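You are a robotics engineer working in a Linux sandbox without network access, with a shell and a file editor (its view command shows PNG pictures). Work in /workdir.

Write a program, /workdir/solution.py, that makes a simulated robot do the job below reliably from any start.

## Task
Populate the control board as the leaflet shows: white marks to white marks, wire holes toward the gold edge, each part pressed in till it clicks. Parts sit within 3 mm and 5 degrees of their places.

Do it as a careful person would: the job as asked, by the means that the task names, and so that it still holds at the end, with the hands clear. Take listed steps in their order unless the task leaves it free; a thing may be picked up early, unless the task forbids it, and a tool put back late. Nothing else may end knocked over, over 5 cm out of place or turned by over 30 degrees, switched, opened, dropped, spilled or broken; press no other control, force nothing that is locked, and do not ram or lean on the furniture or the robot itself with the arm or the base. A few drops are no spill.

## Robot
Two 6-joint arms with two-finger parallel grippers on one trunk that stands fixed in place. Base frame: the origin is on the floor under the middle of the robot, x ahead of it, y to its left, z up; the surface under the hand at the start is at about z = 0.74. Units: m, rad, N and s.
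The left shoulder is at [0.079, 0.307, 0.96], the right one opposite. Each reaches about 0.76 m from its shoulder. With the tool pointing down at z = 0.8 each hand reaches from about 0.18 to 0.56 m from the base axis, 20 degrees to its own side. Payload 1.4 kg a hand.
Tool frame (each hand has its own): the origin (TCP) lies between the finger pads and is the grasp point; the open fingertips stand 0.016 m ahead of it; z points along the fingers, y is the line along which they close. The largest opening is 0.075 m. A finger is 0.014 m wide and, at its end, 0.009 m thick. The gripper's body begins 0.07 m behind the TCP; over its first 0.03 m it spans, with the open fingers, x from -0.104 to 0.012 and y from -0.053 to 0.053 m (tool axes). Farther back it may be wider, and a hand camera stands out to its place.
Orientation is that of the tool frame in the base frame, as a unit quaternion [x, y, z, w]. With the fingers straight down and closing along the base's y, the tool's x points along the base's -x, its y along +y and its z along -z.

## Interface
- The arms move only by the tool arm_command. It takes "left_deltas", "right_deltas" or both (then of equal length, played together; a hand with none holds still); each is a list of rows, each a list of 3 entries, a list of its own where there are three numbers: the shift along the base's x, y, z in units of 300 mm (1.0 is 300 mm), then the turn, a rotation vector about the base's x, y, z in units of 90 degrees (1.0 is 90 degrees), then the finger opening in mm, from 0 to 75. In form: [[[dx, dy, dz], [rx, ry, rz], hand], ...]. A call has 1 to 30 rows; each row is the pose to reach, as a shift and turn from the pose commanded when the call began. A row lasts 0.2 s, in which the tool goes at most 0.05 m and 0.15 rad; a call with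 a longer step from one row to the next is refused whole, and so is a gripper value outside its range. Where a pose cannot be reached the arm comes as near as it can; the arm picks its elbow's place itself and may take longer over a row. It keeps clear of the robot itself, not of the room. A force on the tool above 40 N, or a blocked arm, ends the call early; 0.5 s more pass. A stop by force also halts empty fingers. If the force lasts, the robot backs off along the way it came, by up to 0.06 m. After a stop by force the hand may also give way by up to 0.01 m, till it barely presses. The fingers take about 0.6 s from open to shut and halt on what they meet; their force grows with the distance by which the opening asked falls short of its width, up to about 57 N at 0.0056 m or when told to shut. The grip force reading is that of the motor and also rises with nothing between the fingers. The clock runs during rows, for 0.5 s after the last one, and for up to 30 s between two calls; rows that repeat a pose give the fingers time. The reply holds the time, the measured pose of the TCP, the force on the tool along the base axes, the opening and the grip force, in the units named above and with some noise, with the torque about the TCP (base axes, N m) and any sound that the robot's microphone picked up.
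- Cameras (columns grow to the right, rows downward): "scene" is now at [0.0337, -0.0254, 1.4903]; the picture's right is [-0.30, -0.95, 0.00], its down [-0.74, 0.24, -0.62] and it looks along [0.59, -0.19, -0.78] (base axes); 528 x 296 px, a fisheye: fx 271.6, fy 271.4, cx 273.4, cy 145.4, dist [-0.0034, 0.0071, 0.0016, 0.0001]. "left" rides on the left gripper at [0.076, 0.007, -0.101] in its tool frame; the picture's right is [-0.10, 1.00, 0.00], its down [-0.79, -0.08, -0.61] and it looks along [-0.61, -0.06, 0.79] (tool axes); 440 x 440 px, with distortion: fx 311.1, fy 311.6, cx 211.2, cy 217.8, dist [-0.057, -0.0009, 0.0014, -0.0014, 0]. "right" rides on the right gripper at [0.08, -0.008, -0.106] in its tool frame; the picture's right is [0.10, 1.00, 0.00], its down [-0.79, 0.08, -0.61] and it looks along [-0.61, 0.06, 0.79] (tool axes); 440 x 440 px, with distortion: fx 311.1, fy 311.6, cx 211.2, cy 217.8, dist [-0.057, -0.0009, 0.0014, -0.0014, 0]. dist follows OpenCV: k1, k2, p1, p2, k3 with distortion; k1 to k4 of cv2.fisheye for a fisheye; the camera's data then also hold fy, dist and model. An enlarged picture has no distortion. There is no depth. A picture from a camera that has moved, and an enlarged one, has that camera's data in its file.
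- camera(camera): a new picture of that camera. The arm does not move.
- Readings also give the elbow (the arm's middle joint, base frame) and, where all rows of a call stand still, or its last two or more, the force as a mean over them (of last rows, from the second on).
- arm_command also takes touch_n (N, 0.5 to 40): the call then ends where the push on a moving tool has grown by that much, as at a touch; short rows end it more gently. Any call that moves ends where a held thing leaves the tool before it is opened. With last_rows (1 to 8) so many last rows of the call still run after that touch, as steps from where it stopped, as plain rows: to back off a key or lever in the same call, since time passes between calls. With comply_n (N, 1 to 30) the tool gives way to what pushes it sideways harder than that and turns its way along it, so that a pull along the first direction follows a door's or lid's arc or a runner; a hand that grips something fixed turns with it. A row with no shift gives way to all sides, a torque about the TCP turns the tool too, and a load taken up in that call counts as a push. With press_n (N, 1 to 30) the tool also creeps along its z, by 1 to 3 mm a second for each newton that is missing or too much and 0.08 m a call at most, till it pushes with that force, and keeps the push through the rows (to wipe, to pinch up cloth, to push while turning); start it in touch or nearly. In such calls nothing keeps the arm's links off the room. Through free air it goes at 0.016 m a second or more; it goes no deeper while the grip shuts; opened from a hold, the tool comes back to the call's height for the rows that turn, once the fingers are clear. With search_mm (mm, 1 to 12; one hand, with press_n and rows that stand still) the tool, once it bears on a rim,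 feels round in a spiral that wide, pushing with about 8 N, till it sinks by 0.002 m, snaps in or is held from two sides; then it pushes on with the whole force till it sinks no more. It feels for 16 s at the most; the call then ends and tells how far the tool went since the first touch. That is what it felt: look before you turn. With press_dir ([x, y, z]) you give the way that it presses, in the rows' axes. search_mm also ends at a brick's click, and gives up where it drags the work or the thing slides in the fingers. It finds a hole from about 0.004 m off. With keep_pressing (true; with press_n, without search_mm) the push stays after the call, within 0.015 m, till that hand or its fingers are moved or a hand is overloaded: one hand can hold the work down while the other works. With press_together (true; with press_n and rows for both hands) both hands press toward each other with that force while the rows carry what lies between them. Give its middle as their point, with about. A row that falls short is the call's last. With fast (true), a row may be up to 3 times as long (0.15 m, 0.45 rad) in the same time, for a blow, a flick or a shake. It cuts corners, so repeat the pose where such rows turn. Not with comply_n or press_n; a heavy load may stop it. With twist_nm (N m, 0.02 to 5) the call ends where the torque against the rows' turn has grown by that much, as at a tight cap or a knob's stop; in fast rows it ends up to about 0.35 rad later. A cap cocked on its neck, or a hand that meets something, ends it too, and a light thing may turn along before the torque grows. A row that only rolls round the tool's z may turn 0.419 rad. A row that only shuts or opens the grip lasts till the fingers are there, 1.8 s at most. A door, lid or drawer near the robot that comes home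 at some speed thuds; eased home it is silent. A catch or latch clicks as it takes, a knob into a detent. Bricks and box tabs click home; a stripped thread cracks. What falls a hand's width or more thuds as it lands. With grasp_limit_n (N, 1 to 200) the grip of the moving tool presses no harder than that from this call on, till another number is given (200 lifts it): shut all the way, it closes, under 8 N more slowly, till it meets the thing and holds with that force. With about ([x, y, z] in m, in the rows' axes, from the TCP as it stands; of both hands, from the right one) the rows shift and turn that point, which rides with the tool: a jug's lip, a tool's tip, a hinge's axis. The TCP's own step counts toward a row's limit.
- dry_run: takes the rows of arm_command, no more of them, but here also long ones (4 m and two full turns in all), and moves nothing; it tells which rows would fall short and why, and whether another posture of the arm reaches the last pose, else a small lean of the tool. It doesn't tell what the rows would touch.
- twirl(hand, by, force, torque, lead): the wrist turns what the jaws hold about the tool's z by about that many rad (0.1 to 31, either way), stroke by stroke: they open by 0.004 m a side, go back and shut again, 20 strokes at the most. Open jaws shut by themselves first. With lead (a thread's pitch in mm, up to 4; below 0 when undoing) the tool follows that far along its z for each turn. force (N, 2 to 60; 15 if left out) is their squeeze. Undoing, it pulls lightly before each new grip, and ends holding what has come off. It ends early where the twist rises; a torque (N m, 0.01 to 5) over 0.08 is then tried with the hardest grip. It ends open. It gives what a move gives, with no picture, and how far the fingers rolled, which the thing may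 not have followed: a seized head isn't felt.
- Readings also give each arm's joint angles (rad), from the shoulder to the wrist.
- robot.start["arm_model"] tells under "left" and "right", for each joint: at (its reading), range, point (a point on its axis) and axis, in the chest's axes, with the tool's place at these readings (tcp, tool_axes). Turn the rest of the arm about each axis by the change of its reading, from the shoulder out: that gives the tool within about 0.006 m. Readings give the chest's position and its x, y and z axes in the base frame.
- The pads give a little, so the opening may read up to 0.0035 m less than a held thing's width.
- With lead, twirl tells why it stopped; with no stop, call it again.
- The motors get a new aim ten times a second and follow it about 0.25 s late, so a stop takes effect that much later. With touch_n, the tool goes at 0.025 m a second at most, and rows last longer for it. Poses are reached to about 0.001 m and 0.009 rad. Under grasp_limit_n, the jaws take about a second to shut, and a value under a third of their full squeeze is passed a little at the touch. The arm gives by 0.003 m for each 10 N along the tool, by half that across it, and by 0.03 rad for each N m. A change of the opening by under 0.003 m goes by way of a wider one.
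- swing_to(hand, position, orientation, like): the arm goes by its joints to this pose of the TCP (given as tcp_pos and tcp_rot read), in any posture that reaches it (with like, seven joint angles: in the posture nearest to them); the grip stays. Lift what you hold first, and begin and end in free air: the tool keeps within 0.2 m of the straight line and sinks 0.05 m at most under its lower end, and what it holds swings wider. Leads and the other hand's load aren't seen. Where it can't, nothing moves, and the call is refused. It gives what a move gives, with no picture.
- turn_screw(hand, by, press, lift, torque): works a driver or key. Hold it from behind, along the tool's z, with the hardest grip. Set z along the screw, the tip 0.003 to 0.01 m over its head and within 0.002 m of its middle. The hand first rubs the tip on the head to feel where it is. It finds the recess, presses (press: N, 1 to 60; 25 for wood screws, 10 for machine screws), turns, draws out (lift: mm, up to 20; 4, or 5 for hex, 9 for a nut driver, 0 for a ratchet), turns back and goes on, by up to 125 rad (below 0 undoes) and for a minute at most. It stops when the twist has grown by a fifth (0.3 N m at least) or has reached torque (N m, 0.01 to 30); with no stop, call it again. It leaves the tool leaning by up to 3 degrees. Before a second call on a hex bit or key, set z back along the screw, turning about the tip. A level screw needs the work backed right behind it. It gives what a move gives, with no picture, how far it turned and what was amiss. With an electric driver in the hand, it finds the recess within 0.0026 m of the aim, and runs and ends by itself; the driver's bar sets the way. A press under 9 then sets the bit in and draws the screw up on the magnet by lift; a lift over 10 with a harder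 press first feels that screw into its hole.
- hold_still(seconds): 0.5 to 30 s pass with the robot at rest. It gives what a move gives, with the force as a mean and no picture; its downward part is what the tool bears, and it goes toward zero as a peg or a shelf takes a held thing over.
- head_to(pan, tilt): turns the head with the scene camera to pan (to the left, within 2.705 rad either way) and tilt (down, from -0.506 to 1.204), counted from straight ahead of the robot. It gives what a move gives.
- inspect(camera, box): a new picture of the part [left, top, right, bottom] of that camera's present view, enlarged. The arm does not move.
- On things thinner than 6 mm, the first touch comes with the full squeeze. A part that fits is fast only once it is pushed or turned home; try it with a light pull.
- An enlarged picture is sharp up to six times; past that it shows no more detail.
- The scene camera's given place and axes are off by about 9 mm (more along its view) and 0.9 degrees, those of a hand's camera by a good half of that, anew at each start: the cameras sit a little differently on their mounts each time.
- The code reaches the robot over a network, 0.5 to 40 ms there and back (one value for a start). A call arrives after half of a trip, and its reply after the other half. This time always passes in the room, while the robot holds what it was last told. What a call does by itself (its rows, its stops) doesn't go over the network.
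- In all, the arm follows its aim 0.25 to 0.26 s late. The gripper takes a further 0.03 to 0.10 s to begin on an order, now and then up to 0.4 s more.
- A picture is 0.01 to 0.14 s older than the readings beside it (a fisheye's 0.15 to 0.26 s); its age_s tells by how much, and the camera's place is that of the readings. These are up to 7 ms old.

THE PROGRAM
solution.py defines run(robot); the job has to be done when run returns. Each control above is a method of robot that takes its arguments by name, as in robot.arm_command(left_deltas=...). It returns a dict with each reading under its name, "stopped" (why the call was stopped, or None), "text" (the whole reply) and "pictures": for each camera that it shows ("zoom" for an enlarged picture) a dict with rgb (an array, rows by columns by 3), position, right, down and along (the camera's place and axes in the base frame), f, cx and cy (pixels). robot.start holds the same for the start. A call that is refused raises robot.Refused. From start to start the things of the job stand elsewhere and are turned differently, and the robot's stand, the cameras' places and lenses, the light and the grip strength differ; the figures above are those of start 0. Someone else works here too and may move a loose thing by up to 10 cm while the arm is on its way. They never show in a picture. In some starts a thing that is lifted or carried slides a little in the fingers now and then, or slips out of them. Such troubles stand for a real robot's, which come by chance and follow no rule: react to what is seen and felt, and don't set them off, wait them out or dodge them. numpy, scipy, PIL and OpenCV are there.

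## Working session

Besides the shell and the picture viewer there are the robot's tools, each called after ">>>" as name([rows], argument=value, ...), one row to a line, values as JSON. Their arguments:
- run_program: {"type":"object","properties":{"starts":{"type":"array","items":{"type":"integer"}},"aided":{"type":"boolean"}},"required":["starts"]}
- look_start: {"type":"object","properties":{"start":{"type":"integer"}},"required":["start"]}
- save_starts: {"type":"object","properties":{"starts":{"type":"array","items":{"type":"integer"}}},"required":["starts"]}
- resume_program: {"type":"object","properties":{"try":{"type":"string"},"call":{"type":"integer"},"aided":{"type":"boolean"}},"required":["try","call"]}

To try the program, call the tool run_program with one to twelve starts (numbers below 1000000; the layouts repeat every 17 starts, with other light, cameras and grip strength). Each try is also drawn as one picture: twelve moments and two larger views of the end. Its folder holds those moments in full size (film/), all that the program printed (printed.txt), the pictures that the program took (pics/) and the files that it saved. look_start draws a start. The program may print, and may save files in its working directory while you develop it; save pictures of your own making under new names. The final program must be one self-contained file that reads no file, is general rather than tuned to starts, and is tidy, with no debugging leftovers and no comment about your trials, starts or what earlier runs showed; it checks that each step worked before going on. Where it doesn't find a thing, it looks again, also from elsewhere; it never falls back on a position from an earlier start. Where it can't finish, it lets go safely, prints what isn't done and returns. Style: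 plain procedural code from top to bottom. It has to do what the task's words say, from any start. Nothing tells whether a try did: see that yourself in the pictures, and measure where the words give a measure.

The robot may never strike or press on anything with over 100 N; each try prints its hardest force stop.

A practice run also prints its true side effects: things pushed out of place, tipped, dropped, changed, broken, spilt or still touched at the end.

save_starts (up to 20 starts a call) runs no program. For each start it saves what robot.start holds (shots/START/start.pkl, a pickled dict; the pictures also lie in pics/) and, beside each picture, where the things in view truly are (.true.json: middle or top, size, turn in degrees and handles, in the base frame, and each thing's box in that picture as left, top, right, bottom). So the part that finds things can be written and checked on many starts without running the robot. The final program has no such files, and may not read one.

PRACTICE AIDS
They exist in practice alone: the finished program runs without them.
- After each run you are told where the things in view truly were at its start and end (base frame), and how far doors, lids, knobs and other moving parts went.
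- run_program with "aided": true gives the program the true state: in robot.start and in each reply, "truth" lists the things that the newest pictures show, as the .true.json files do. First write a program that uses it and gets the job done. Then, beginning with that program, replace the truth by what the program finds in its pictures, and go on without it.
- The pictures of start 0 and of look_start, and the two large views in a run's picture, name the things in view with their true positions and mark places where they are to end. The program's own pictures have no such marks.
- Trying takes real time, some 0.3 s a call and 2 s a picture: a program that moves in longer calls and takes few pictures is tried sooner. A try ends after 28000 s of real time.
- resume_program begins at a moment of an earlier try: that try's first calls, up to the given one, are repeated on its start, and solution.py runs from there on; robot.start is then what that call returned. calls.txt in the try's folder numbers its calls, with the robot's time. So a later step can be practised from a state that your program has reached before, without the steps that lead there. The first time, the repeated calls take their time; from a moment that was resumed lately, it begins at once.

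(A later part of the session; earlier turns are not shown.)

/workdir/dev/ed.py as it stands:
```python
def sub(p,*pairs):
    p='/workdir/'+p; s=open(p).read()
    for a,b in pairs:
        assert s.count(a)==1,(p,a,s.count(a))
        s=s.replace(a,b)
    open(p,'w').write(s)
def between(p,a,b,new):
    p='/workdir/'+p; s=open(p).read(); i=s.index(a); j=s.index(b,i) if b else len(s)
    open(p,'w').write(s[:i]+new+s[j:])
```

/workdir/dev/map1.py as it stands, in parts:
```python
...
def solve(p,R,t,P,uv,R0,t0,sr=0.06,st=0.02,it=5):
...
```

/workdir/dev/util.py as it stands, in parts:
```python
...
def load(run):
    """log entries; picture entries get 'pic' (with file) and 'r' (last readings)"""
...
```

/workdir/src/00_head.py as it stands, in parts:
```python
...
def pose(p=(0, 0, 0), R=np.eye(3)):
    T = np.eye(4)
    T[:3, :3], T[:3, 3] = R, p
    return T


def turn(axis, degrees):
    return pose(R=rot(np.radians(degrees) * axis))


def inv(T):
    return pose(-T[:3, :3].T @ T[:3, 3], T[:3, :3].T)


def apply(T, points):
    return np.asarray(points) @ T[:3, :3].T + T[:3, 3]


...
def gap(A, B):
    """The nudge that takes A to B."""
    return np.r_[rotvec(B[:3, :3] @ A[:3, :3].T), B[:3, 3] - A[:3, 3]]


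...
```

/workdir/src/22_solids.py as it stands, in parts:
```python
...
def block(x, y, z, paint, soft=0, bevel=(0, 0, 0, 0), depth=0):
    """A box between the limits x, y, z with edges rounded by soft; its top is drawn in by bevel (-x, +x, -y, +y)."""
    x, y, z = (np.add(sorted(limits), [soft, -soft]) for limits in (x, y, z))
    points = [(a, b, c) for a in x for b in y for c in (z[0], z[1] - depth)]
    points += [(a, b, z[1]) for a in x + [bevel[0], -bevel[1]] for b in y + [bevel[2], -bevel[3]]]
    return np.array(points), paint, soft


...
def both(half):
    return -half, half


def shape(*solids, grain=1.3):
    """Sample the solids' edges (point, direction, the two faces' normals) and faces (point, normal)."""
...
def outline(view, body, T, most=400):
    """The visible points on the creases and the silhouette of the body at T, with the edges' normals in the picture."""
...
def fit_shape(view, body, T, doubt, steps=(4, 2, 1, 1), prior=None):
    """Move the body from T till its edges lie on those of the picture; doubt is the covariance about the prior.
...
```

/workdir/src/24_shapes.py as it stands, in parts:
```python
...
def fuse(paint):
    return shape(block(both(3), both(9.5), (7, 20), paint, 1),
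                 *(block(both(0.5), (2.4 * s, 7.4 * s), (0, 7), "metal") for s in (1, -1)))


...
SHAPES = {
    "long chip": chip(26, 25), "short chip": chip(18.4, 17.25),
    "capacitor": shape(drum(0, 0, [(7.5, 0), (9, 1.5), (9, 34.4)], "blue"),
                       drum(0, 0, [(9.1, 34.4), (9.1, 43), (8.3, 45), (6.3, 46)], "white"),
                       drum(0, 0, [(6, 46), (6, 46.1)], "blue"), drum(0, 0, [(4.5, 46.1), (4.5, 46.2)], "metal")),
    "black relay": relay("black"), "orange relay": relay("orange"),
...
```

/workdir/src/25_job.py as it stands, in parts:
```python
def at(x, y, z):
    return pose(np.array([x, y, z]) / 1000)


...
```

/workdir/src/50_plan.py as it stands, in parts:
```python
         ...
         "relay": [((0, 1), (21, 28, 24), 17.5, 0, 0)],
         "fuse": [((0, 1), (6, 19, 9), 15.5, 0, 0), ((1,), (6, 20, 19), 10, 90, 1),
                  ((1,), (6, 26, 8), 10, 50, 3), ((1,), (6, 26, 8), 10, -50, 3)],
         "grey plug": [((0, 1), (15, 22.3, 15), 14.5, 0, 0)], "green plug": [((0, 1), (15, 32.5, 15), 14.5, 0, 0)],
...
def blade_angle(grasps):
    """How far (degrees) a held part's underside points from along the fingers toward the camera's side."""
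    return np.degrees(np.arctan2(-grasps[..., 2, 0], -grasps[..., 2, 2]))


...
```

```bash
cd /workdir && cat src/28_survey.py; cat src/10_kin.py
```

```text
# ---------------------------------------------------------------- surveying the bench

FLAT = np.diag([0.002, 0.002, 0.1, 0.003, 0.003, 0.0003]) ** 2


def ways_to_lie(name, faces, floor):
    return [raised(turn(Z, yaw) @ resting(name, face), floor) for face in faces
            for yaw in np.arange(0, SYMMETRY.get(kind(name), 360) if face in (0, 5) else 360, 7.5)]


def screens(things):
    return [(SHAPES[thing["name"]], thing["T"], 0) for thing in things]


def find_leaflet(view):
    """The pose of the leaflet's stand, from the long edge at its foot where the picture turns brighter."""
    corner, step = np.array([0.42, 0.44]), 0.002
    top = np.log(top_view(view, corner, (0.28, 0.88), step, TABLE).mean(2, dtype=np.float32) + 12)
    lit = cv2.blur(top, (1, 3))
    rise = np.clip(np.roll(lit, 3, 0) - np.roll(lit, -5, 0), 0, 0.2) * (np.roll(top, -8, 0) > 3)
    best = []
    for degrees in range(-24, 25):
        slant = cv2.getRotationMatrix2D((220, 70), degrees, 1)
        line = cv2.blur(cv2.warpAffine(rise, slant, rise.shape[::-1]), (210, 3))[10:-10]
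        _, strength, _, (u, v) = cv2.minMaxLoc(line)
        best.append((strength, -degrees, corner - step * (cv2.invertAffineTransform(slant) @ [u, v + 10, 1])[::-1]))
    strength, degrees, middle = max(best, key=lambda line: line[0])
    return pose(np.r_[middle, 0]) @ turn(Z, degrees) if strength > 0.08 else None


def stitched(views):
    """One wide view from enlarged pictures that a camera took without moving."""
    f = max(view["f"] for view in views)
    corners = np.array([(np.array([[0, 0], view["rgb"].shape[1::-1]]) - view["c"]) * f / view["f"] for view in views])
    centre, size = -corners.min((0, 1)), np.ptp(corners, axis=(0, 1)).astype(int).tolist()
    total = 0
    for view in views:
        ramp = np.minimum(np.minimum(*np.ogrid[1:len(view["rgb"]) + 1, 1:len(view["rgb"]) + 1]), 40)
        weight = np.float32(np.minimum(ramp, ramp[::-1, ::-1]) ** 2)[..., None]
        k = f / view["f"]
        total = total + cv2.warpAffine(np.dstack([view["rgb"] * weight, weight]), np.c_[k * np.eye(2), centre - k * view["c"]], size)
    rgb = cv2.convertScaleAbs(total[..., :3] / (total[..., 3:] + 1e-6))
    return {"rgb": rgb, "f": f, "c": centre, "T": views[0]["T"], "shown": total[..., 3] > 20}


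def spots_like(view, name, known):
    """The points of the table where something of this thing's colours lies, apart from the known things."""
    body, step = SHAPES[name], 2
    if "colours" not in view:
        view["colours"] = colours(cv2.blur(view["rgb"], (step, step))[::step, ::step])
        rows, columns = np.indices(view["colours"].shape[:2]).reshape(2, -1)
        view["places"] = on_plane(view, step * np.c_[columns, rows], TABLE + 0.008).reshape(view["colours"].shape)
    tones, places = view["colours"], view["places"]
    scale = np.median(norm(np.diff(places[len(places) // 2], axis=0)))
    free = (places[..., 0] > -0.145) & (places[..., 0] < 0.36) & (abs(places[..., 1] - 0.01) < 0.6)
    free = np.uint8(free & view["shown"][::step, ::step])
    for thing in known:
        for hull in SHAPES[thing["name"]]["hulls"] * (thing["name"] != name + " rack"):
            hull = apply(thing["T"], hull)
            if apply(inv(view["T"]), hull)[:, 2].min() > 0.02:
                cv2.fillConvexPoly(free, cv2.convexHull(np.int32(project(view, hull) / step + 0.5)), 0)
    free = cv2.erode(free, np.ones((5, 5)))
    if main_paint(body) in ("white", "grey"):
        edgy = cv2.morphologyEx(tones[..., 0], cv2.MORPH_GRADIENT, np.ones((3, 3))) > 0.1
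        free = cv2.morphologyEx(np.uint8(edgy) * free, cv2.MORPH_CLOSE, np.ones((2 * int(0.007 / scale) + 1,) * 2))
    paints = ("blue", "lime", "black") if name == "display" else (main_paint(body),)
    widths = np.array([0.008, 0.04] if kind(name) == "rack" else [0.35 * body["radius"]] * 2) / scale
    mass = cv2.GaussianBlur(np.max([painted(tones, paint) for paint in paints], 0) * free, (0, 0), widths[1], sigmaY=widths[0])
    peaks = (mass == cv2.dilate(mass, np.ones((15, 15)))) & (mass > 0.18)
    return places[peaks][np.argsort(-mass[peaks])][:14]


def middle_of(thing):
    return apply(thing["T"], SHAPES[thing["name"]]["middle"])


def floor_under(point):
    """The height at which a part stands at this point: in the capacitors' rack it is a little over the table."""
    for thing in S["fixed"]:
        if thing["name"] == "capacitor rack" and (abs(apply(inv(thing["T"]), point)[:2]) < [0.025, 0.075]).all():
            return TABLE + 0.004
    return TABLE


def survey(view, names):
    """Find things of these names on the table, as many of each as are listed, and as far as the view shows them."""
    found, names, view["screens"] = [], list(names), screens(S["fixed"])
    for usual, enough in ((True, 0.8), (False, 0.6)):
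        fits = []
        for name in set(names):
            for point in spots_like(view, name, S["fixed"] + S["loose"] + found):
                if kind(name) == "rack":
                    fits.append((*locate(view, name, point, 0.03, [np.eye(4)], FLAT), name))
                    continue
                floor, faces = floor_under(point) if name == "capacitor" else TABLE, RESTS[kind(name)]
                for tried, handicap in ((faces[:1], 0), (faces[1:], 0.12))[:2 - usual]:
                    score, T = locate(view, name, point, 0.018, ways_to_lie(name, tried, floor), FLAT)
                    fits.append((score - handicap, T, name))
        for score, T, name in sorted(fits, key=lambda fit: -fit[0]):
            thing = {"name": name, "T": T, "score": score}
            if score > enough and name in names and all(norm(middle_of(thing) - middle_of(other)) > 0.014 for other in found):
                found.append(thing)
                names.remove(name)
    return found

# ---------------------------------------------------------------- the arms' geometry

LOW = np.array([-2.583, -1.536, 0.035, -1.536, 0.035, -2.059])
HIGH = np.array([3.019, 2.059, 3.054, 1.536, 3.107, 2.059])
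DOWN = turn(Y, 180)
CHEST = 0.96 * Z


def forward(hand, q):
    """The tool's pose in the robot's base frame, and each joint's axis and a point on it."""
    s = SIDE[hand]
    links = [([0.06, 0.3 * s, 0.96], -s * Z, 0), ([0.02, 0, 0], Y, 0), ([0, 0, 0.264], Y, np.pi / 2),
             ([0.245, 0, 0.06], Y, np.pi / 2), ([0, 0, -0.074], s * X, np.pi / 2), ([0, 0, 0], s * Z, 0)]
    T, axes, points = np.eye(4), [], []
    for (offset, axis, zero), angle in zip(links, q):
        T = T @ pose(offset, rot(axis * (angle - zero)))
        axes.append(T[:3, :3] @ axis)
        points.append(T[:3, 3])
    return T @ DOWN @ pose([0.044, 0, 0.1663]), np.array(axes), np.array(points)


def backward(hand, T):
    """Joint angles for tool poses (..., 4, 4) in the base frame; NaN where they are out of reach."""
    s = SIDE[hand]
    x, z = T[..., :3, 0], T[..., :3, 2]
    w = T[..., :3, 3] - 0.1663 * z - 0.044 * x - [0.06, 0.3 * s, 0.96]
    a = np.arctan2(w[..., 1], w[..., 0])
    out = np.stack([np.cos(a), np.sin(a), 0 * a], -1)
    side = np.stack([-np.sin(a), np.cos(a), 0 * a], -1)
    b = np.arctan2(-(z * out).sum(-1), -z[..., 2])
    c = np.arcsin(np.clip((z * side).sum(-1), -1, 1))
    ahead = out * np.cos(b)[..., None] - Z * np.sin(b)[..., None]
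    d = np.arctan2((T[..., :3, 1] * ahead).sum(-1) * -1, -(x * ahead).sum(-1))
    r = np.hypot(w[..., 0], w[..., 1]) - 0.02 + 0.074 * np.sin(b)
    h = w[..., 2] + 0.074 * np.cos(b)
    upper, fore = 0.264, np.hypot(0.245, 0.06)
    k = (r * r + h * h - upper ** 2 - fore ** 2) / (2 * upper * fore)
    bend = np.arccos(np.where(np.abs(k) < 1, k, np.nan))
    shoulder = np.arctan2(r, h) - np.arctan2(fore * np.sin(bend), upper + fore * np.cos(bend))
    elbow = bend + np.arctan2(0.06, 0.245)
    return np.stack([-s * a, shoulder, elbow, np.pi + b - shoulder - elbow, np.pi / 2 + s * c, s * d], -1)


def sag(q):
    """How far the wrist's joints give under the gripper's weight."""
    return np.sin(q[..., 1:4].sum(-1, keepdims=True)) * [0, 0, 0, 0.017, 0, 0] + np.cos(q) * [0, 0, 0, 0, 0.008, 0]


def tool_at(hand, q):
    """Where the tool truly is when the motors read q."""
    arm = S[hand]
    return arm["base"] @ forward(hand, q + arm["offsets"] + sag(q))[0]


def joints_for(hand, T):
    """What the motors read when the tool truly is at T."""
    arm = S[hand]
    q = backward(hand, inv(arm["base"]) @ T) - arm["offsets"]
    return q - sag(q - sag(q))


def as_read(hand, T):
    """The pose that the robot reads when the tool truly is at T."""
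    return forward(hand, joints_for(hand, T))[0]


def room(hand, T):
    """How far (rad) the joints stay from their ends and the arm from its full stretch; below 0 out of reach."""
    q = joints_for(hand, T)
    ends = np.minimum(q - LOW, HIGH - q).min(-1)
    return np.nan_to_num(np.minimum(ends, np.minimum(q[..., 2] - 0.4, 2.85 - q[..., 2]) / 2), nan=-1)


def joints(hand):
    return np.delete(S["now"][hand + "_joint angles"], 2)


def tool(hand):
    return tool_at(hand, joints(hand))


def read_pose(hand):
    now = S["now"]
    return pose(now[hand + "_tcp_pos"], Rotation.from_quat(now[hand + "_tcp_rot"]).as_matrix())
```

```bash
cd /workdir && cat > /tmp/e1.py <<'EOF'
exec(open('/workdir/dev/ed.py').read())
sub('src/24_shapes.py',('''    return shape(block(both(3), both(9.5), (7, 20), paint, 1),
                 *(block(both(0.5), (2.4 * s, 7.4 * s), (0, 7), "metal") for s in (1, -1)))''',
'''    return shape(block(both(2.75), both(9.5), (6.5, 20), paint, 1),
                 *(block(both(0.5), (2.35 * s, 7.45 * s), (0, 6.5), "metal") for s in (1, -1)))'''))
sub('src/50_plan.py',('''"fuse": [((0, 1), (6, 19, 9), 15.5, 0, 0), ((1,), (6, 20, 19), 10, 90, 1),
                  ((1,), (6, 26, 8), 10, 50, 3), ((1,), (6, 26, 8), 10, -50, 3)],''',
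'''"fuse": [((0, 1), (5.5, 19, 5), 17.5, 0, 0), ((1,), (5.5, 20, 19), 10, 90, 1),
                  ((1,), (5.5, 26, 8), 10, 50, 3), ((1,), (5.5, 26, 8), 10, -50, 3)],'''))
EOF
python3 /tmp/e1.py; cat dev/vis.py | head -60; cat dev/pic.py; cat dev/plan1.py
```

```text
exec(open('/workdir/dev/util.py').read())
for f in sorted(glob.glob('/workdir/src/*.py')): exec(compile(open(f).read(),f,'exec'))
from show import pick
def viewof(e,T=None):
    p=e['pic']; return {'rgb':np.ascontiguousarray(img(p)[...,::-1]),'f':p['f'],'c':np.array([p['cx'],p['cy']]),'T':e['note']['T'] if T is None else T}
def draw(v,items,k=2,gain=1.0):
    im=cv2.resize(np.uint8(np.clip(255*(v['rgb'][...,::-1]/255.)**(1/gain),0,255)),None,fx=k,fy=k,interpolation=cv2.INTER_CUBIC)
    for i,(b,T) in enumerate(items):
        P,n,_=outline(v,b,T)
        for p in project(v,P): cv2.circle(im,tuple(np.int32(((p+0.5)*k-0.5)*16)),16*k//2,[(0,0,255),(255,0,255),(255,255,0)][i%3],-1,cv2.LINE_AA,4)
    return im
def fit_dims(build,p,obs,free,steps=(4,2,2,1,1),doubt=None,verbose=True,sig=1.0):
    """obs: list of [view,T]; build(p)->list of solids. poses are refitted per view under doubt"""
    p=dict(p); p0=dict(p); prior=[o[1] for o in obs]
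    for step in steps:
        sol=build(p); b=shape(*sol); V=np.vstack([s[0] for s in sol])
        # barycentric coordinates of the samples on vertex pairs
        E=b['edges'];pts=E[:,0]*1e3;dirs=E[:,1]; own=np.repeat(np.arange(len(sol)),[len(s[0]) for s in sol])
        ij=np.zeros((len(pts),2),int);tt=np.zeros(len(pts))
        cnt=[len(shape(s)['edges']) for s in sol]; eo=np.repeat(np.arange(len(sol)),cnt)
        for n in range(len(pts)):
            idx=np.flatnonzero(own==eo[n]);d=V[idx]-pts[n];s=d@dirs[n];on=norm(d-s[:,None]*dirs[n])<1e-3
            i=idx[on][s[on].argmin()];j=idx[on][s[on].argmax()];ij[n]=i,j;tt[n]=-s[on].min()/(s[on].max()-s[on].min())
        D=[]
        for k in free:
            dV=(np.vstack([s[0] for s in build(dict(p,**{k:p[k]+0.01}))])-V)/0.01*1e-3
            D.append(dV[ij[:,0]]*(1-tt[:,None])+dV[ij[:,1]]*tt[:,None])
        D=np.stack(D,-1); M=[]
        for v,T in obs:
            P,N,idx=outline(v,b,T)
            if len(P)<10: M.append(None);continue
            off,st=edges_near(v,project(v,P),N,step); J=(N[:,:,None]*pixel_slopes(v,P,T[:3,3])).sum(1)
            M.append((off,st,J,np.einsum('na,nak->nk',J[:,3:]@T[:3,:3],D[idx])))
        nf=len(free);x=np.zeros(nf+6*len(obs));W=np.linalg.inv(doubt)
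        for width in step*np.array([3,2.5,2,1.5,1.2,1,.8,.8]):
            H=np.zeros((len(x),)*2);g=np.zeros(len(x));H[:nf,:nf]=np.eye(nf)/sig**2;g[:nf]=-(np.array([p[k]-p0[k] for k in free])+x[:nf])/sig**2
            sc=[]
            for i,m in enumerate(M):
                sl=np.r_[:nf,nf+6*i:nf+6*i+6];H[np.ix_(sl[nf:],sl[nf:])]+=W;g[sl[nf:]]-=W@(gap(prior[i],obs[i][1])+x[sl[nf:]])
                if m is None: continue
                off,st,J,K=m;A=np.c_[K,J];miss=off-(A@x[sl])[:,None];like=st*np.exp(-.5*(miss/width)**2)
                tr=0.2*like*like.max(1,keepdims=True)/(like.sum(1,keepdims=True)+.05)/(0.8*step)**2
                H[np.ix_(sl,sl)]+=A.T@(A*tr.sum(1,keepdims=True));g[sl]+=A.T@(tr*miss).sum(1);sc.append((st*np.exp(-.5*(miss/1.5/step)**2)).max(1).mean())
            x+=np.linalg.solve(H,g)
        for k,d in zip(free,x): p[k]+=d
        for i,o in enumerate(obs): o[1]=nudge(o[1],x[nf+6*i:nf+6*i+6])
    sd=np.sqrt(np.diag(np.linalg.inv(H)))
    if verbose: print(' '.join('%s=%.2f(%.2f)'%(k,p[k],s) for k,s in zip(free,sd)),'| n',len(obs),'score %.2f'%np.mean(sc))
    return p
import sys,glob,pickle,os
sys.path.insert(0,'/workdir/dev')
from mont import mont
def files(run):
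    d='/workdir/runs/'+run; L=pickle.load(open(d+'/log.pkl','rb'))['log']
    fs=[f for f in sorted(glob.glob(d+'/pics/*.png'),key=lambda f:int(os.path.basename(f).split('_')[0])) if not os.path.basename(f).startswith('000_')]
    ns=[e['n'] for e in L for c in e['pics']]
    return dict(zip(ns,fs)),L
if __name__=='__main__':
    out=[]
    for a in sys.argv[3:]:
        if '_start' in a: run=a; F,_=files(run); continue
        out.append(glob.glob('/workdir/runs/%s/d%04d_*.jpg'%(run,int(a[1:])))[0] if a[0]=='d' else F[int(a)])
    mont(out,'/workdir/tmp/a.png',int(sys.argv[1]),int(sys.argv[2]))
exec(open('/workdir/dev/col2.py').read().split("if __name__")[0])
import time
def reachable(h,T): return True
def world(s):
    S['base']=SV[s]['B']
    for h in SIDE: S[h]=dict(base=S['base'],offsets=np.zeros(6),opening=30,held=None)
    V=[viewof(w,w['T']) for w in SV[s]['views']]; W=stitched(V[1:9])
    S['fixed']=[dict(name='frame',T=np.eye(4)),dict(name='leaflet',T=find_leaflet(W)),dict(name='capacitor rack',T=at(40,-280,0)),dict(name='fuse rack',T=at(-65,-280,0))]
    f='/workdir/tmp/loose%d.pkl'%s
    if not os.path.exists(f): S['loose']=[]; pickle.dump(survey(W,[j[0] for j in JOB]),open(f,'wb'))
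    S['loose']=pickle.load(open(f,'rb'))
def tilt(T): return np.degrees(np.arctan2(T[2,0],-T[2,2]))
if __name__=='__main__':
  for s in map(int,sys.argv[1:]):
    world(s); out=[]; t0=time.time()
    for name,sock,seat in JOB:
        goal=SOCKETS[sock][1]@seat; best=None
        for th in [t for t in S['loose'] if t['name']==name]:
            r=grasp_choices(th,goal)
            if r and (best is None or r[0][0]<best[0][0]): best=(r[0][0],),th,r[0][1:]
        if best is None: th=[t for t in S['loose'] if t['name']==name][0]; out.append(sock+':NONE')
        else:
            c,th,(h,T,w)=best; map_heights(th); G=inv(th['T'])@T
            d=seating_costs(h,name,goal,G[None],np.array([w]))[0]
            
            if c[0]>2 or name=='capacitor': out.append('%s:%s%.0f/w%.0f/%.1f%s'%(sock.replace(' ',''),h[0],tilt(T),w*1e3,c[0],'' if d<=c[0] else '*'))
        S['loose']=[t for t in S['loose'] if t is not th]; S['fixed'].append(dict(name=name,T=goal))
    print(s,'%.0fs'%(time.time()-t0),' '.join(out),flush=True)
```

```bash
cd /workdir && cat > dev/fuse3.py <<'EOF'
exec(open('/workdir/dev/fuse1.py').read().split("if __name__")[0])
O=pickle.load(open('/workdir/tmp/fuse1.pkl','rb'))
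ang=[-4,-4,28,28,-33,-43,18,18,36,25,25,24,22,21,26,25,12,12]
TOP=0.0195*Z
def truthpose(o,a):
    R=(turn(Y,a)@turn(X,180))[:3,:3]; c=o['c']*[1,0,1]
    return pose(c-R@[0,0,0.01],R)
def about(point,T,turns,shifts):
    A=np.eye(6); A[3:,:3]=np.cross(np.eye(3),T[:3,3]-point).T
    return A@np.diag([*turns,*shifts])**2@A.T
def fit(view,body,prior,swing,slide,lam,n0,detail=False):
    hinge=apply(prior,TOP); wide=about(hinge,prior,(0.015,swing,0.015),(slide,0.0006,slide)); fits=[]
    for pitch in np.arange(-32,33,8):
        start=pose(hinge)@turn(Y,pitch)@pose(-hinge)@prior
        T,_,score=fit_shape(view,body,start,about(hinge,start,(0.015,0.07,0.015),(0.0015,0.0006,0.0015)),(4,3,2,1))
        d=gap(prior,T); n=len(outline(view,body,T)[0])
        fits.append((score*n/(n+n0)-lam*np.sqrt(d@np.linalg.solve(wide,d)),T,score,n))
    if detail: print('   ',' '.join('%.0f:%.2f/%d'%(blade_angle(inv(f[1])),f[2],f[3]) for f in fits))
    return max(fits,key=lambda f:f[0])
if __name__=='__main__':
  rng=np.random.default_rng(0); body=SHAPES['red fuse']
  for i,o in enumerate(O):
    T=truthpose(o,ang[i]); h=apply(T,TOP); res=[]
    print(i,o['run'],o['n'],'true',ang[i],'hinge',np.round(h*1e3,1))
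    for k in range(5):
        P=pose(rng.normal(0,0.0008,3)*[1,0.3,1])@pose(h)@turn(Y,(0,-14,14,-7,7)[k])@pose(-h)@T
        f=fit(o['view'],body,P,0.2,0.002,0.03,15,k==0)
        res.append('%+.0f(%.1f,%.1f)'%(blade_angle(inv(f[1]))-ang[i],*((f[1][:3,3]-T[:3,3])*1e3)[[0,2]]))
    print('      ',' '.join(res))
EOF
OMP_NUM_THREADS=1 timeout 600 python3 dev/fuse3.py
```

```text
0 025_start7 98 true -4 hinge [-4.6 -0.  13. ]
    -36:0.53/22 -21:0.57/34 -3:0.83/54 -3:0.82/54 -3:0.82/54 -3:0.86/54 12:0.50/59 10:0.55/60 29:0.37/65
       +1(-0.1,0.4) +1(0.3,-0.5) -0(1.3,-2.3) +1(-0.2,0.4) +1(0.0,0.0)
1 025_start7 102 true -4 hinge [-4.8 -0.  13.4]
    -36:0.75/22 -25:0.51/34 -16:0.39/45 -4:0.87/52 -4:0.86/52 4:0.61/54 9:0.61/57 18:0.59/61 18:0.60/61
       -0(0.6,-1.2) -0(0.7,-1.3) -0(0.6,-1.3) -0(0.8,-1.5) +0(0.5,-1.1)
2 025_start10 99 true 28 hinge [-7.1 -0.  12.5]
    -6:0.28/52 8:0.41/61 8:0.41/61 14:0.42/61 28:0.94/62 28:0.94/62 45:0.74/73 57:0.71/63 58:0.72/66
       -0(0.6,0.4) -1(0.6,0.3) -0(0.5,0.5) -1(0.6,0.2) -1(0.6,0.2)
3 025_start10 103 true 28 hinge [-6.2 -0.  13.4]
    8:0.56/54 13:0.55/61 28:0.91/62 28:0.88/62 28:0.88/62 46:0.71/74 46:0.71/74 46:0.65/74 54:0.50/72
       -0(-0.4,-0.1) -0(-0.3,-0.3) -0(-0.3,-0.2) -0(-0.3,-0.2) -0(-0.3,-0.3)
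4 025_start10 153 true -33 hinge [-5.3 -0.  13.5]
    -63:0.48/48 -46:0.72/36 -46:0.72/36 -37:0.98/25 -34:0.98/26 -21:0.90/35 -14:0.62/46 -14:0.65/46 -11:0.55/49
       -1(-1.5,0.5) -4(-1.5,-0.9) +12(4.5,0.8) -4(-2.4,0.2) +12(4.0,1.3)
5 025_start10 180 true -43 hinge [-6.5 -0.  14.1]
    -80:0.44/58 -66:0.45/52 -47:0.98/34 -47:0.98/34 -43:0.94/34 -21:0.71/35 -29:0.98/35 -29:0.98/35 -7:0.56/48
       -4(-1.4,-0.8) -4(-1.2,-1.0) +14(3.0,4.4) -4(-1.4,-0.8) +16(6.0,2.2)
6 025_start11 86 true 18 hinge [-8.1 -0.  12.1]
    -13:0.45/50 -9:0.40/50 5:0.51/58 10:0.57/58 18:0.93/59 19:0.93/59 19:0.93/59 48:0.52/72 49:0.54/76
       +1(0.8,0.1) +1(0.7,0.1) +1(0.8,0.0) +1(0.7,0.1) +1(0.7,0.1)
7 025_start11 90 true 18 hinge [-7.5 -0.  12.7]
    -19:0.48/36 -17:0.43/46 6:0.40/57 8:0.46/59 17:0.87/59 22:0.72/61 23:0.71/61 48:0.49/70 49:0.44/70
       -1(0.1,-0.6) +4(-0.1,0.8) -1(0.2,-0.7) -1(0.1,-0.6) -1(0.2,-0.7)
8 025_start11 110 true 36 hinge [-7.7 -0.  11.7]
    12:0.39/59 12:0.39/59 33:0.83/61 33:0.83/61 33:0.84/61 34:0.84/61 51:0.67/65 52:0.70/65 67:0.75/56
       -2(-0.2,0.5) -2(-0.2,0.4) -2(-0.2,0.6) -2(-0.4,0.9) -2(-0.3,0.6)
9 025_start13 100 true 25 hinge [-6.4 -0.  11.9]
    -12:0.29/51 2:0.42/57 24:0.95/58 24:0.95/58 25:0.95/58 36:0.61/64 38:0.59/65 55:0.54/63 54:0.52/63
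       -1(-0.1,0.1) -0(-0.3,0.5) -1(-0.1,0.1) -1(-0.1,0.0) -0(-0.1,0.2)
10 025_start13 104 true 25 hinge [-5.6 -0.  13.5]
    -4:0.48/52 5:0.56/58 12:0.56/58 25:0.84/58 26:0.82/58 29:0.83/60 36:0.58/63 48:0.52/73 50:0.48/73
       +0(-0.8,-1.3) +5(-0.8,-0.5) -1(-0.8,-1.5) +1(-0.8,-1.1) +1(-0.9,-0.8)
11 025_start13 126 true 24 hinge [-7. -0. 12.]
    -10:0.47/48 7:0.58/61 7:0.58/61 11:0.56/54 25:0.80/58 26:0.78/58 45:0.59/71 57:0.66/61 58:0.66/62
       +1(0.6,0.2) -2(0.4,-0.2) +4(0.5,0.8) +1(0.6,0.1) -1(0.6,-0.3)
12 025_start13 157 true 22 hinge [-6.4 -0.  12.3]
    -2:0.45/53 5:0.56/54 10:0.50/58 23:0.83/58 23:0.82/60 26:0.74/60 28:0.74/62 45:0.46/72 57:0.46/62
       +1(0.6,-0.8) +1(0.7,-1.1) +1(0.6,-0.8) +1(0.7,-1.0) +1(0.8,-1.2)
13 025_start13 175 true 21 hinge [-6.6 -0.  12.5]
    5:0.57/58 5:0.56/58 8:0.60/58 23:0.88/57 23:0.88/57 32:0.53/61 32:0.52/61 46:0.48/72 49:0.47/62
       +2(1.2,-1.5) +2(1.2,-1.5) +4(1.0,-0.8) +2(1.1,-1.3) +4(1.0,-0.7)
14 025_start13 298 true 26 hinge [-5.3 -0.  11.5]
    -11:0.33/42 5:0.39/51 0:0.70/49 27:0.95/59 27:0.95/59 28:0.95/59 28:0.95/59 42:0.50/67 47:0.45/68
       +1(-0.9,-0.8) -11(-2.4,2.0) +1(-0.9,-0.9) -12(-1.8,0.8) +1(-0.9,-0.8)
15 025_start13 302 true 25 hinge [-6.8 -0.  11.5]
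    -12:0.30/40 9:0.38/55 15:0.51/53 27:0.83/59 27:0.86/59 32:0.77/62 43:0.64/65 48:0.50/67 60:0.58/65
       +2(1.4,-1.7) +2(1.2,-1.4) +8(1.4,-0.6) +2(1.2,-1.4) +2(1.2,-1.5)
16 025_start13 389 true 12 hinge [-8.  -0.  12.1]
    -19:0.37/32 2:0.49/50 2:0.51/51 12:0.89/55 13:0.84/55 17:0.70/55 36:0.44/63 37:0.44/64 39:0.39/62
       +0(1.5,-1.3) +3(0.8,0.7) +3(0.8,0.7) +3(0.8,0.8) +0(1.5,-1.3)
17 025_start13 393 true 12 hinge [-7.  -0.  11.8]
    -14:0.32/43 2:0.49/51 2:0.48/51 12:0.88/55 12:0.88/55 23:0.56/58 33:0.54/66 40:0.47/65 50:0.50/74
       -0(0.6,-1.3) -0(0.5,-1.1) -0(0.5,-1.3) -0(0.6,-1.3) -0(0.6,-1.3)
```

```bash
cd /workdir && cat > dev/fuse4.py <<'EOF'
exec(open('/workdir/dev/fuse3.py').read().split("if __name__")[0])
import time
def fit(view,body,prior,hinge,swing,lam,n0,pitches,shifts):
    fits=[]; wide=about(hinge,prior,(0.015,swing,0.015),(0.003,0.0006,0.003))
    for pitch,(x,z) in itertools.product(pitches,shifts):
        T=at(x,0,z)@pose(hinge)@turn(Y,pitch)@pose(-hinge)@prior
        T,_,score=fit_shape(view,body,T,about(hinge,T,(0.015,0.07,0.015),(0.002,0.0006,0.002)),(4,2))
        fits.append((score,T))
    out=[]
    for _,T in sorted(fits,key=lambda f:-f[0])[:8]:
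        T,_,score=fit_shape(view,body,T,wide,(2,1,1),prior)
        d=gap(prior,T); n=len(outline(view,body,T)[0])
        out.append((score*n/(n+n0)-lam*np.sqrt(d@np.linalg.solve(wide,d)),T))
    return max(out,key=lambda f:f[0])
if __name__=='__main__':
  rng=np.random.default_rng(0); body=SHAPES['red fuse']; E=[]
  for i,o in enumerate(O):
    if ang[i]<-10: continue
    T=truthpose(o,ang[i]); h=apply(T,TOP); res=[]; t0=time.time()
    for k in range(5):
        P=pose(rng.normal(0,0.0012,3)*[1,0.2,1])@pose(h)@turn(Y,(0,-14,14,-7,7)[k])@pose(-h)@T
        f=fit(o['view'],body,P,apply(P,TOP),0.2,0.02,15,range(-30,31,10),((0,0),(-2.5,0),(2.5,0),(0,3),(0,-3)))
        e=(blade_angle(inv(f[1]))-ang[i],*((f[1][:3,3]-T[:3,3])*1e3)[[0,2]]); E.append(e)
        res.append('%+.0f(%.1f,%.1f)'%e)
    print(i,ang[i],' '.join(res),'%.1fs'%((time.time()-t0)/5))
  print(np.mean(E,0),np.std(E,0))
EOF
OMP_NUM_THREADS=1 timeout 600 python3 dev/fuse4.py
```

```text
Traceback (most recent call last):
  File "/workdir/dev/fuse4.py", line 1, in <module>
    exec(open('/workdir/dev/fuse3.py').read().split("if __name__")[0])
    ~~~~^^^^^^^^^^^^^^^^^^^^^^^^^^^^^^^^^^^^^^^^^^^^^^^^^^^^^^^^^^^^^^
  File "<string>", line 1
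    exec(open('/workdir/dev/fuse1.py').read().split("
                                                    ^
SyntaxError: unterminated string literal (detected at line 1)
```

```bash
cd /workdir && sed -i '1s/.*/exec(open("\/workdir\/dev\/fuse3.py").read().split("\\nif __name__")[0])/' dev/fuse4.py && OMP_NUM_THREADS=1 timeout 600 python3 dev/fuse4.py
```

```text
0 -4 -1(1.7,-2.9) -1(1.7,-3.0) -1(1.7,-2.9) -0(1.6,-2.7) -0(1.6,-2.6) 0.3s
1 -4 -0(0.8,-1.6) -0(0.8,-1.6) -0(0.9,-1.6) -0(0.9,-1.7) -0(0.8,-1.6) 0.3s
2 28 -1(0.6,0.3) -1(0.6,0.3) -0(0.6,0.3) -1(0.6,0.3) -1(0.6,0.3) 0.3s
3 28 -0(-0.3,-0.1) -0(-0.3,-0.2) -0(-0.3,-0.2) -0(-0.3,-0.2) -0(-0.3,-0.2) 0.3s
6 18 +1(0.8,-0.0) +1(0.8,-0.0) +1(0.8,-0.1) +1(0.8,0.0) +1(0.8,0.0) 0.3s
7 18 -1(0.2,-0.8) -1(0.2,-0.8) -1(0.3,-0.9) -1(0.3,-0.8) -1(0.3,-0.8) 0.3s
8 36 -3(-0.0,0.2) -2(-0.1,0.4) -3(0.0,0.0) -2(-0.3,0.7) -3(-0.1,0.3) 0.3s
9 25 -0(-0.2,0.2) -0(-0.1,0.1) -0(-0.1,0.1) -0(-0.1,0.2) -0(-0.1,0.1) 0.4s
10 25 -1(-0.7,-1.7) -1(-0.7,-1.7) -1(-0.7,-1.6) -1(-0.7,-1.6) -1(-0.7,-1.7) 0.4s
11 24 -1(0.5,-0.1) +0(0.5,0.1) -0(0.5,-0.1) -1(0.6,-0.2) -0(0.5,0.0) 0.3s
12 22 +1(0.8,-1.3) +1(0.8,-1.4) +1(0.8,-1.4) +1(0.7,-1.2) +1(0.7,-1.1) 0.3s
13 21 +2(1.3,-1.5) +2(1.2,-1.4) +2(1.2,-1.4) +2(1.3,-1.6) +2(1.2,-1.5) 0.3s
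14 26 +2(-1.0,-0.7) +2(-1.0,-0.7) +2(-1.0,-0.7) +2(-0.9,-0.7) +2(-0.9,-0.7) 0.3s
15 25 +2(1.3,-1.7) +2(1.2,-1.4) +2(1.2,-1.3) +2(1.3,-1.5) +3(0.8,-0.5) 0.3s
16 12 -0(1.8,-1.8) -0(1.7,-1.8) -0(1.7,-1.7) -0(1.9,-2.1) +3(0.8,0.7) 0.3s
17 12 -0(0.7,-1.5) -0(0.6,-1.4) -0(0.5,-1.3) -0(0.6,-1.4) -0(0.6,-1.3) 0.3s
[ 0.0964  0.4887 -0.866 ] [1.1942 0.751  0.9051]
```

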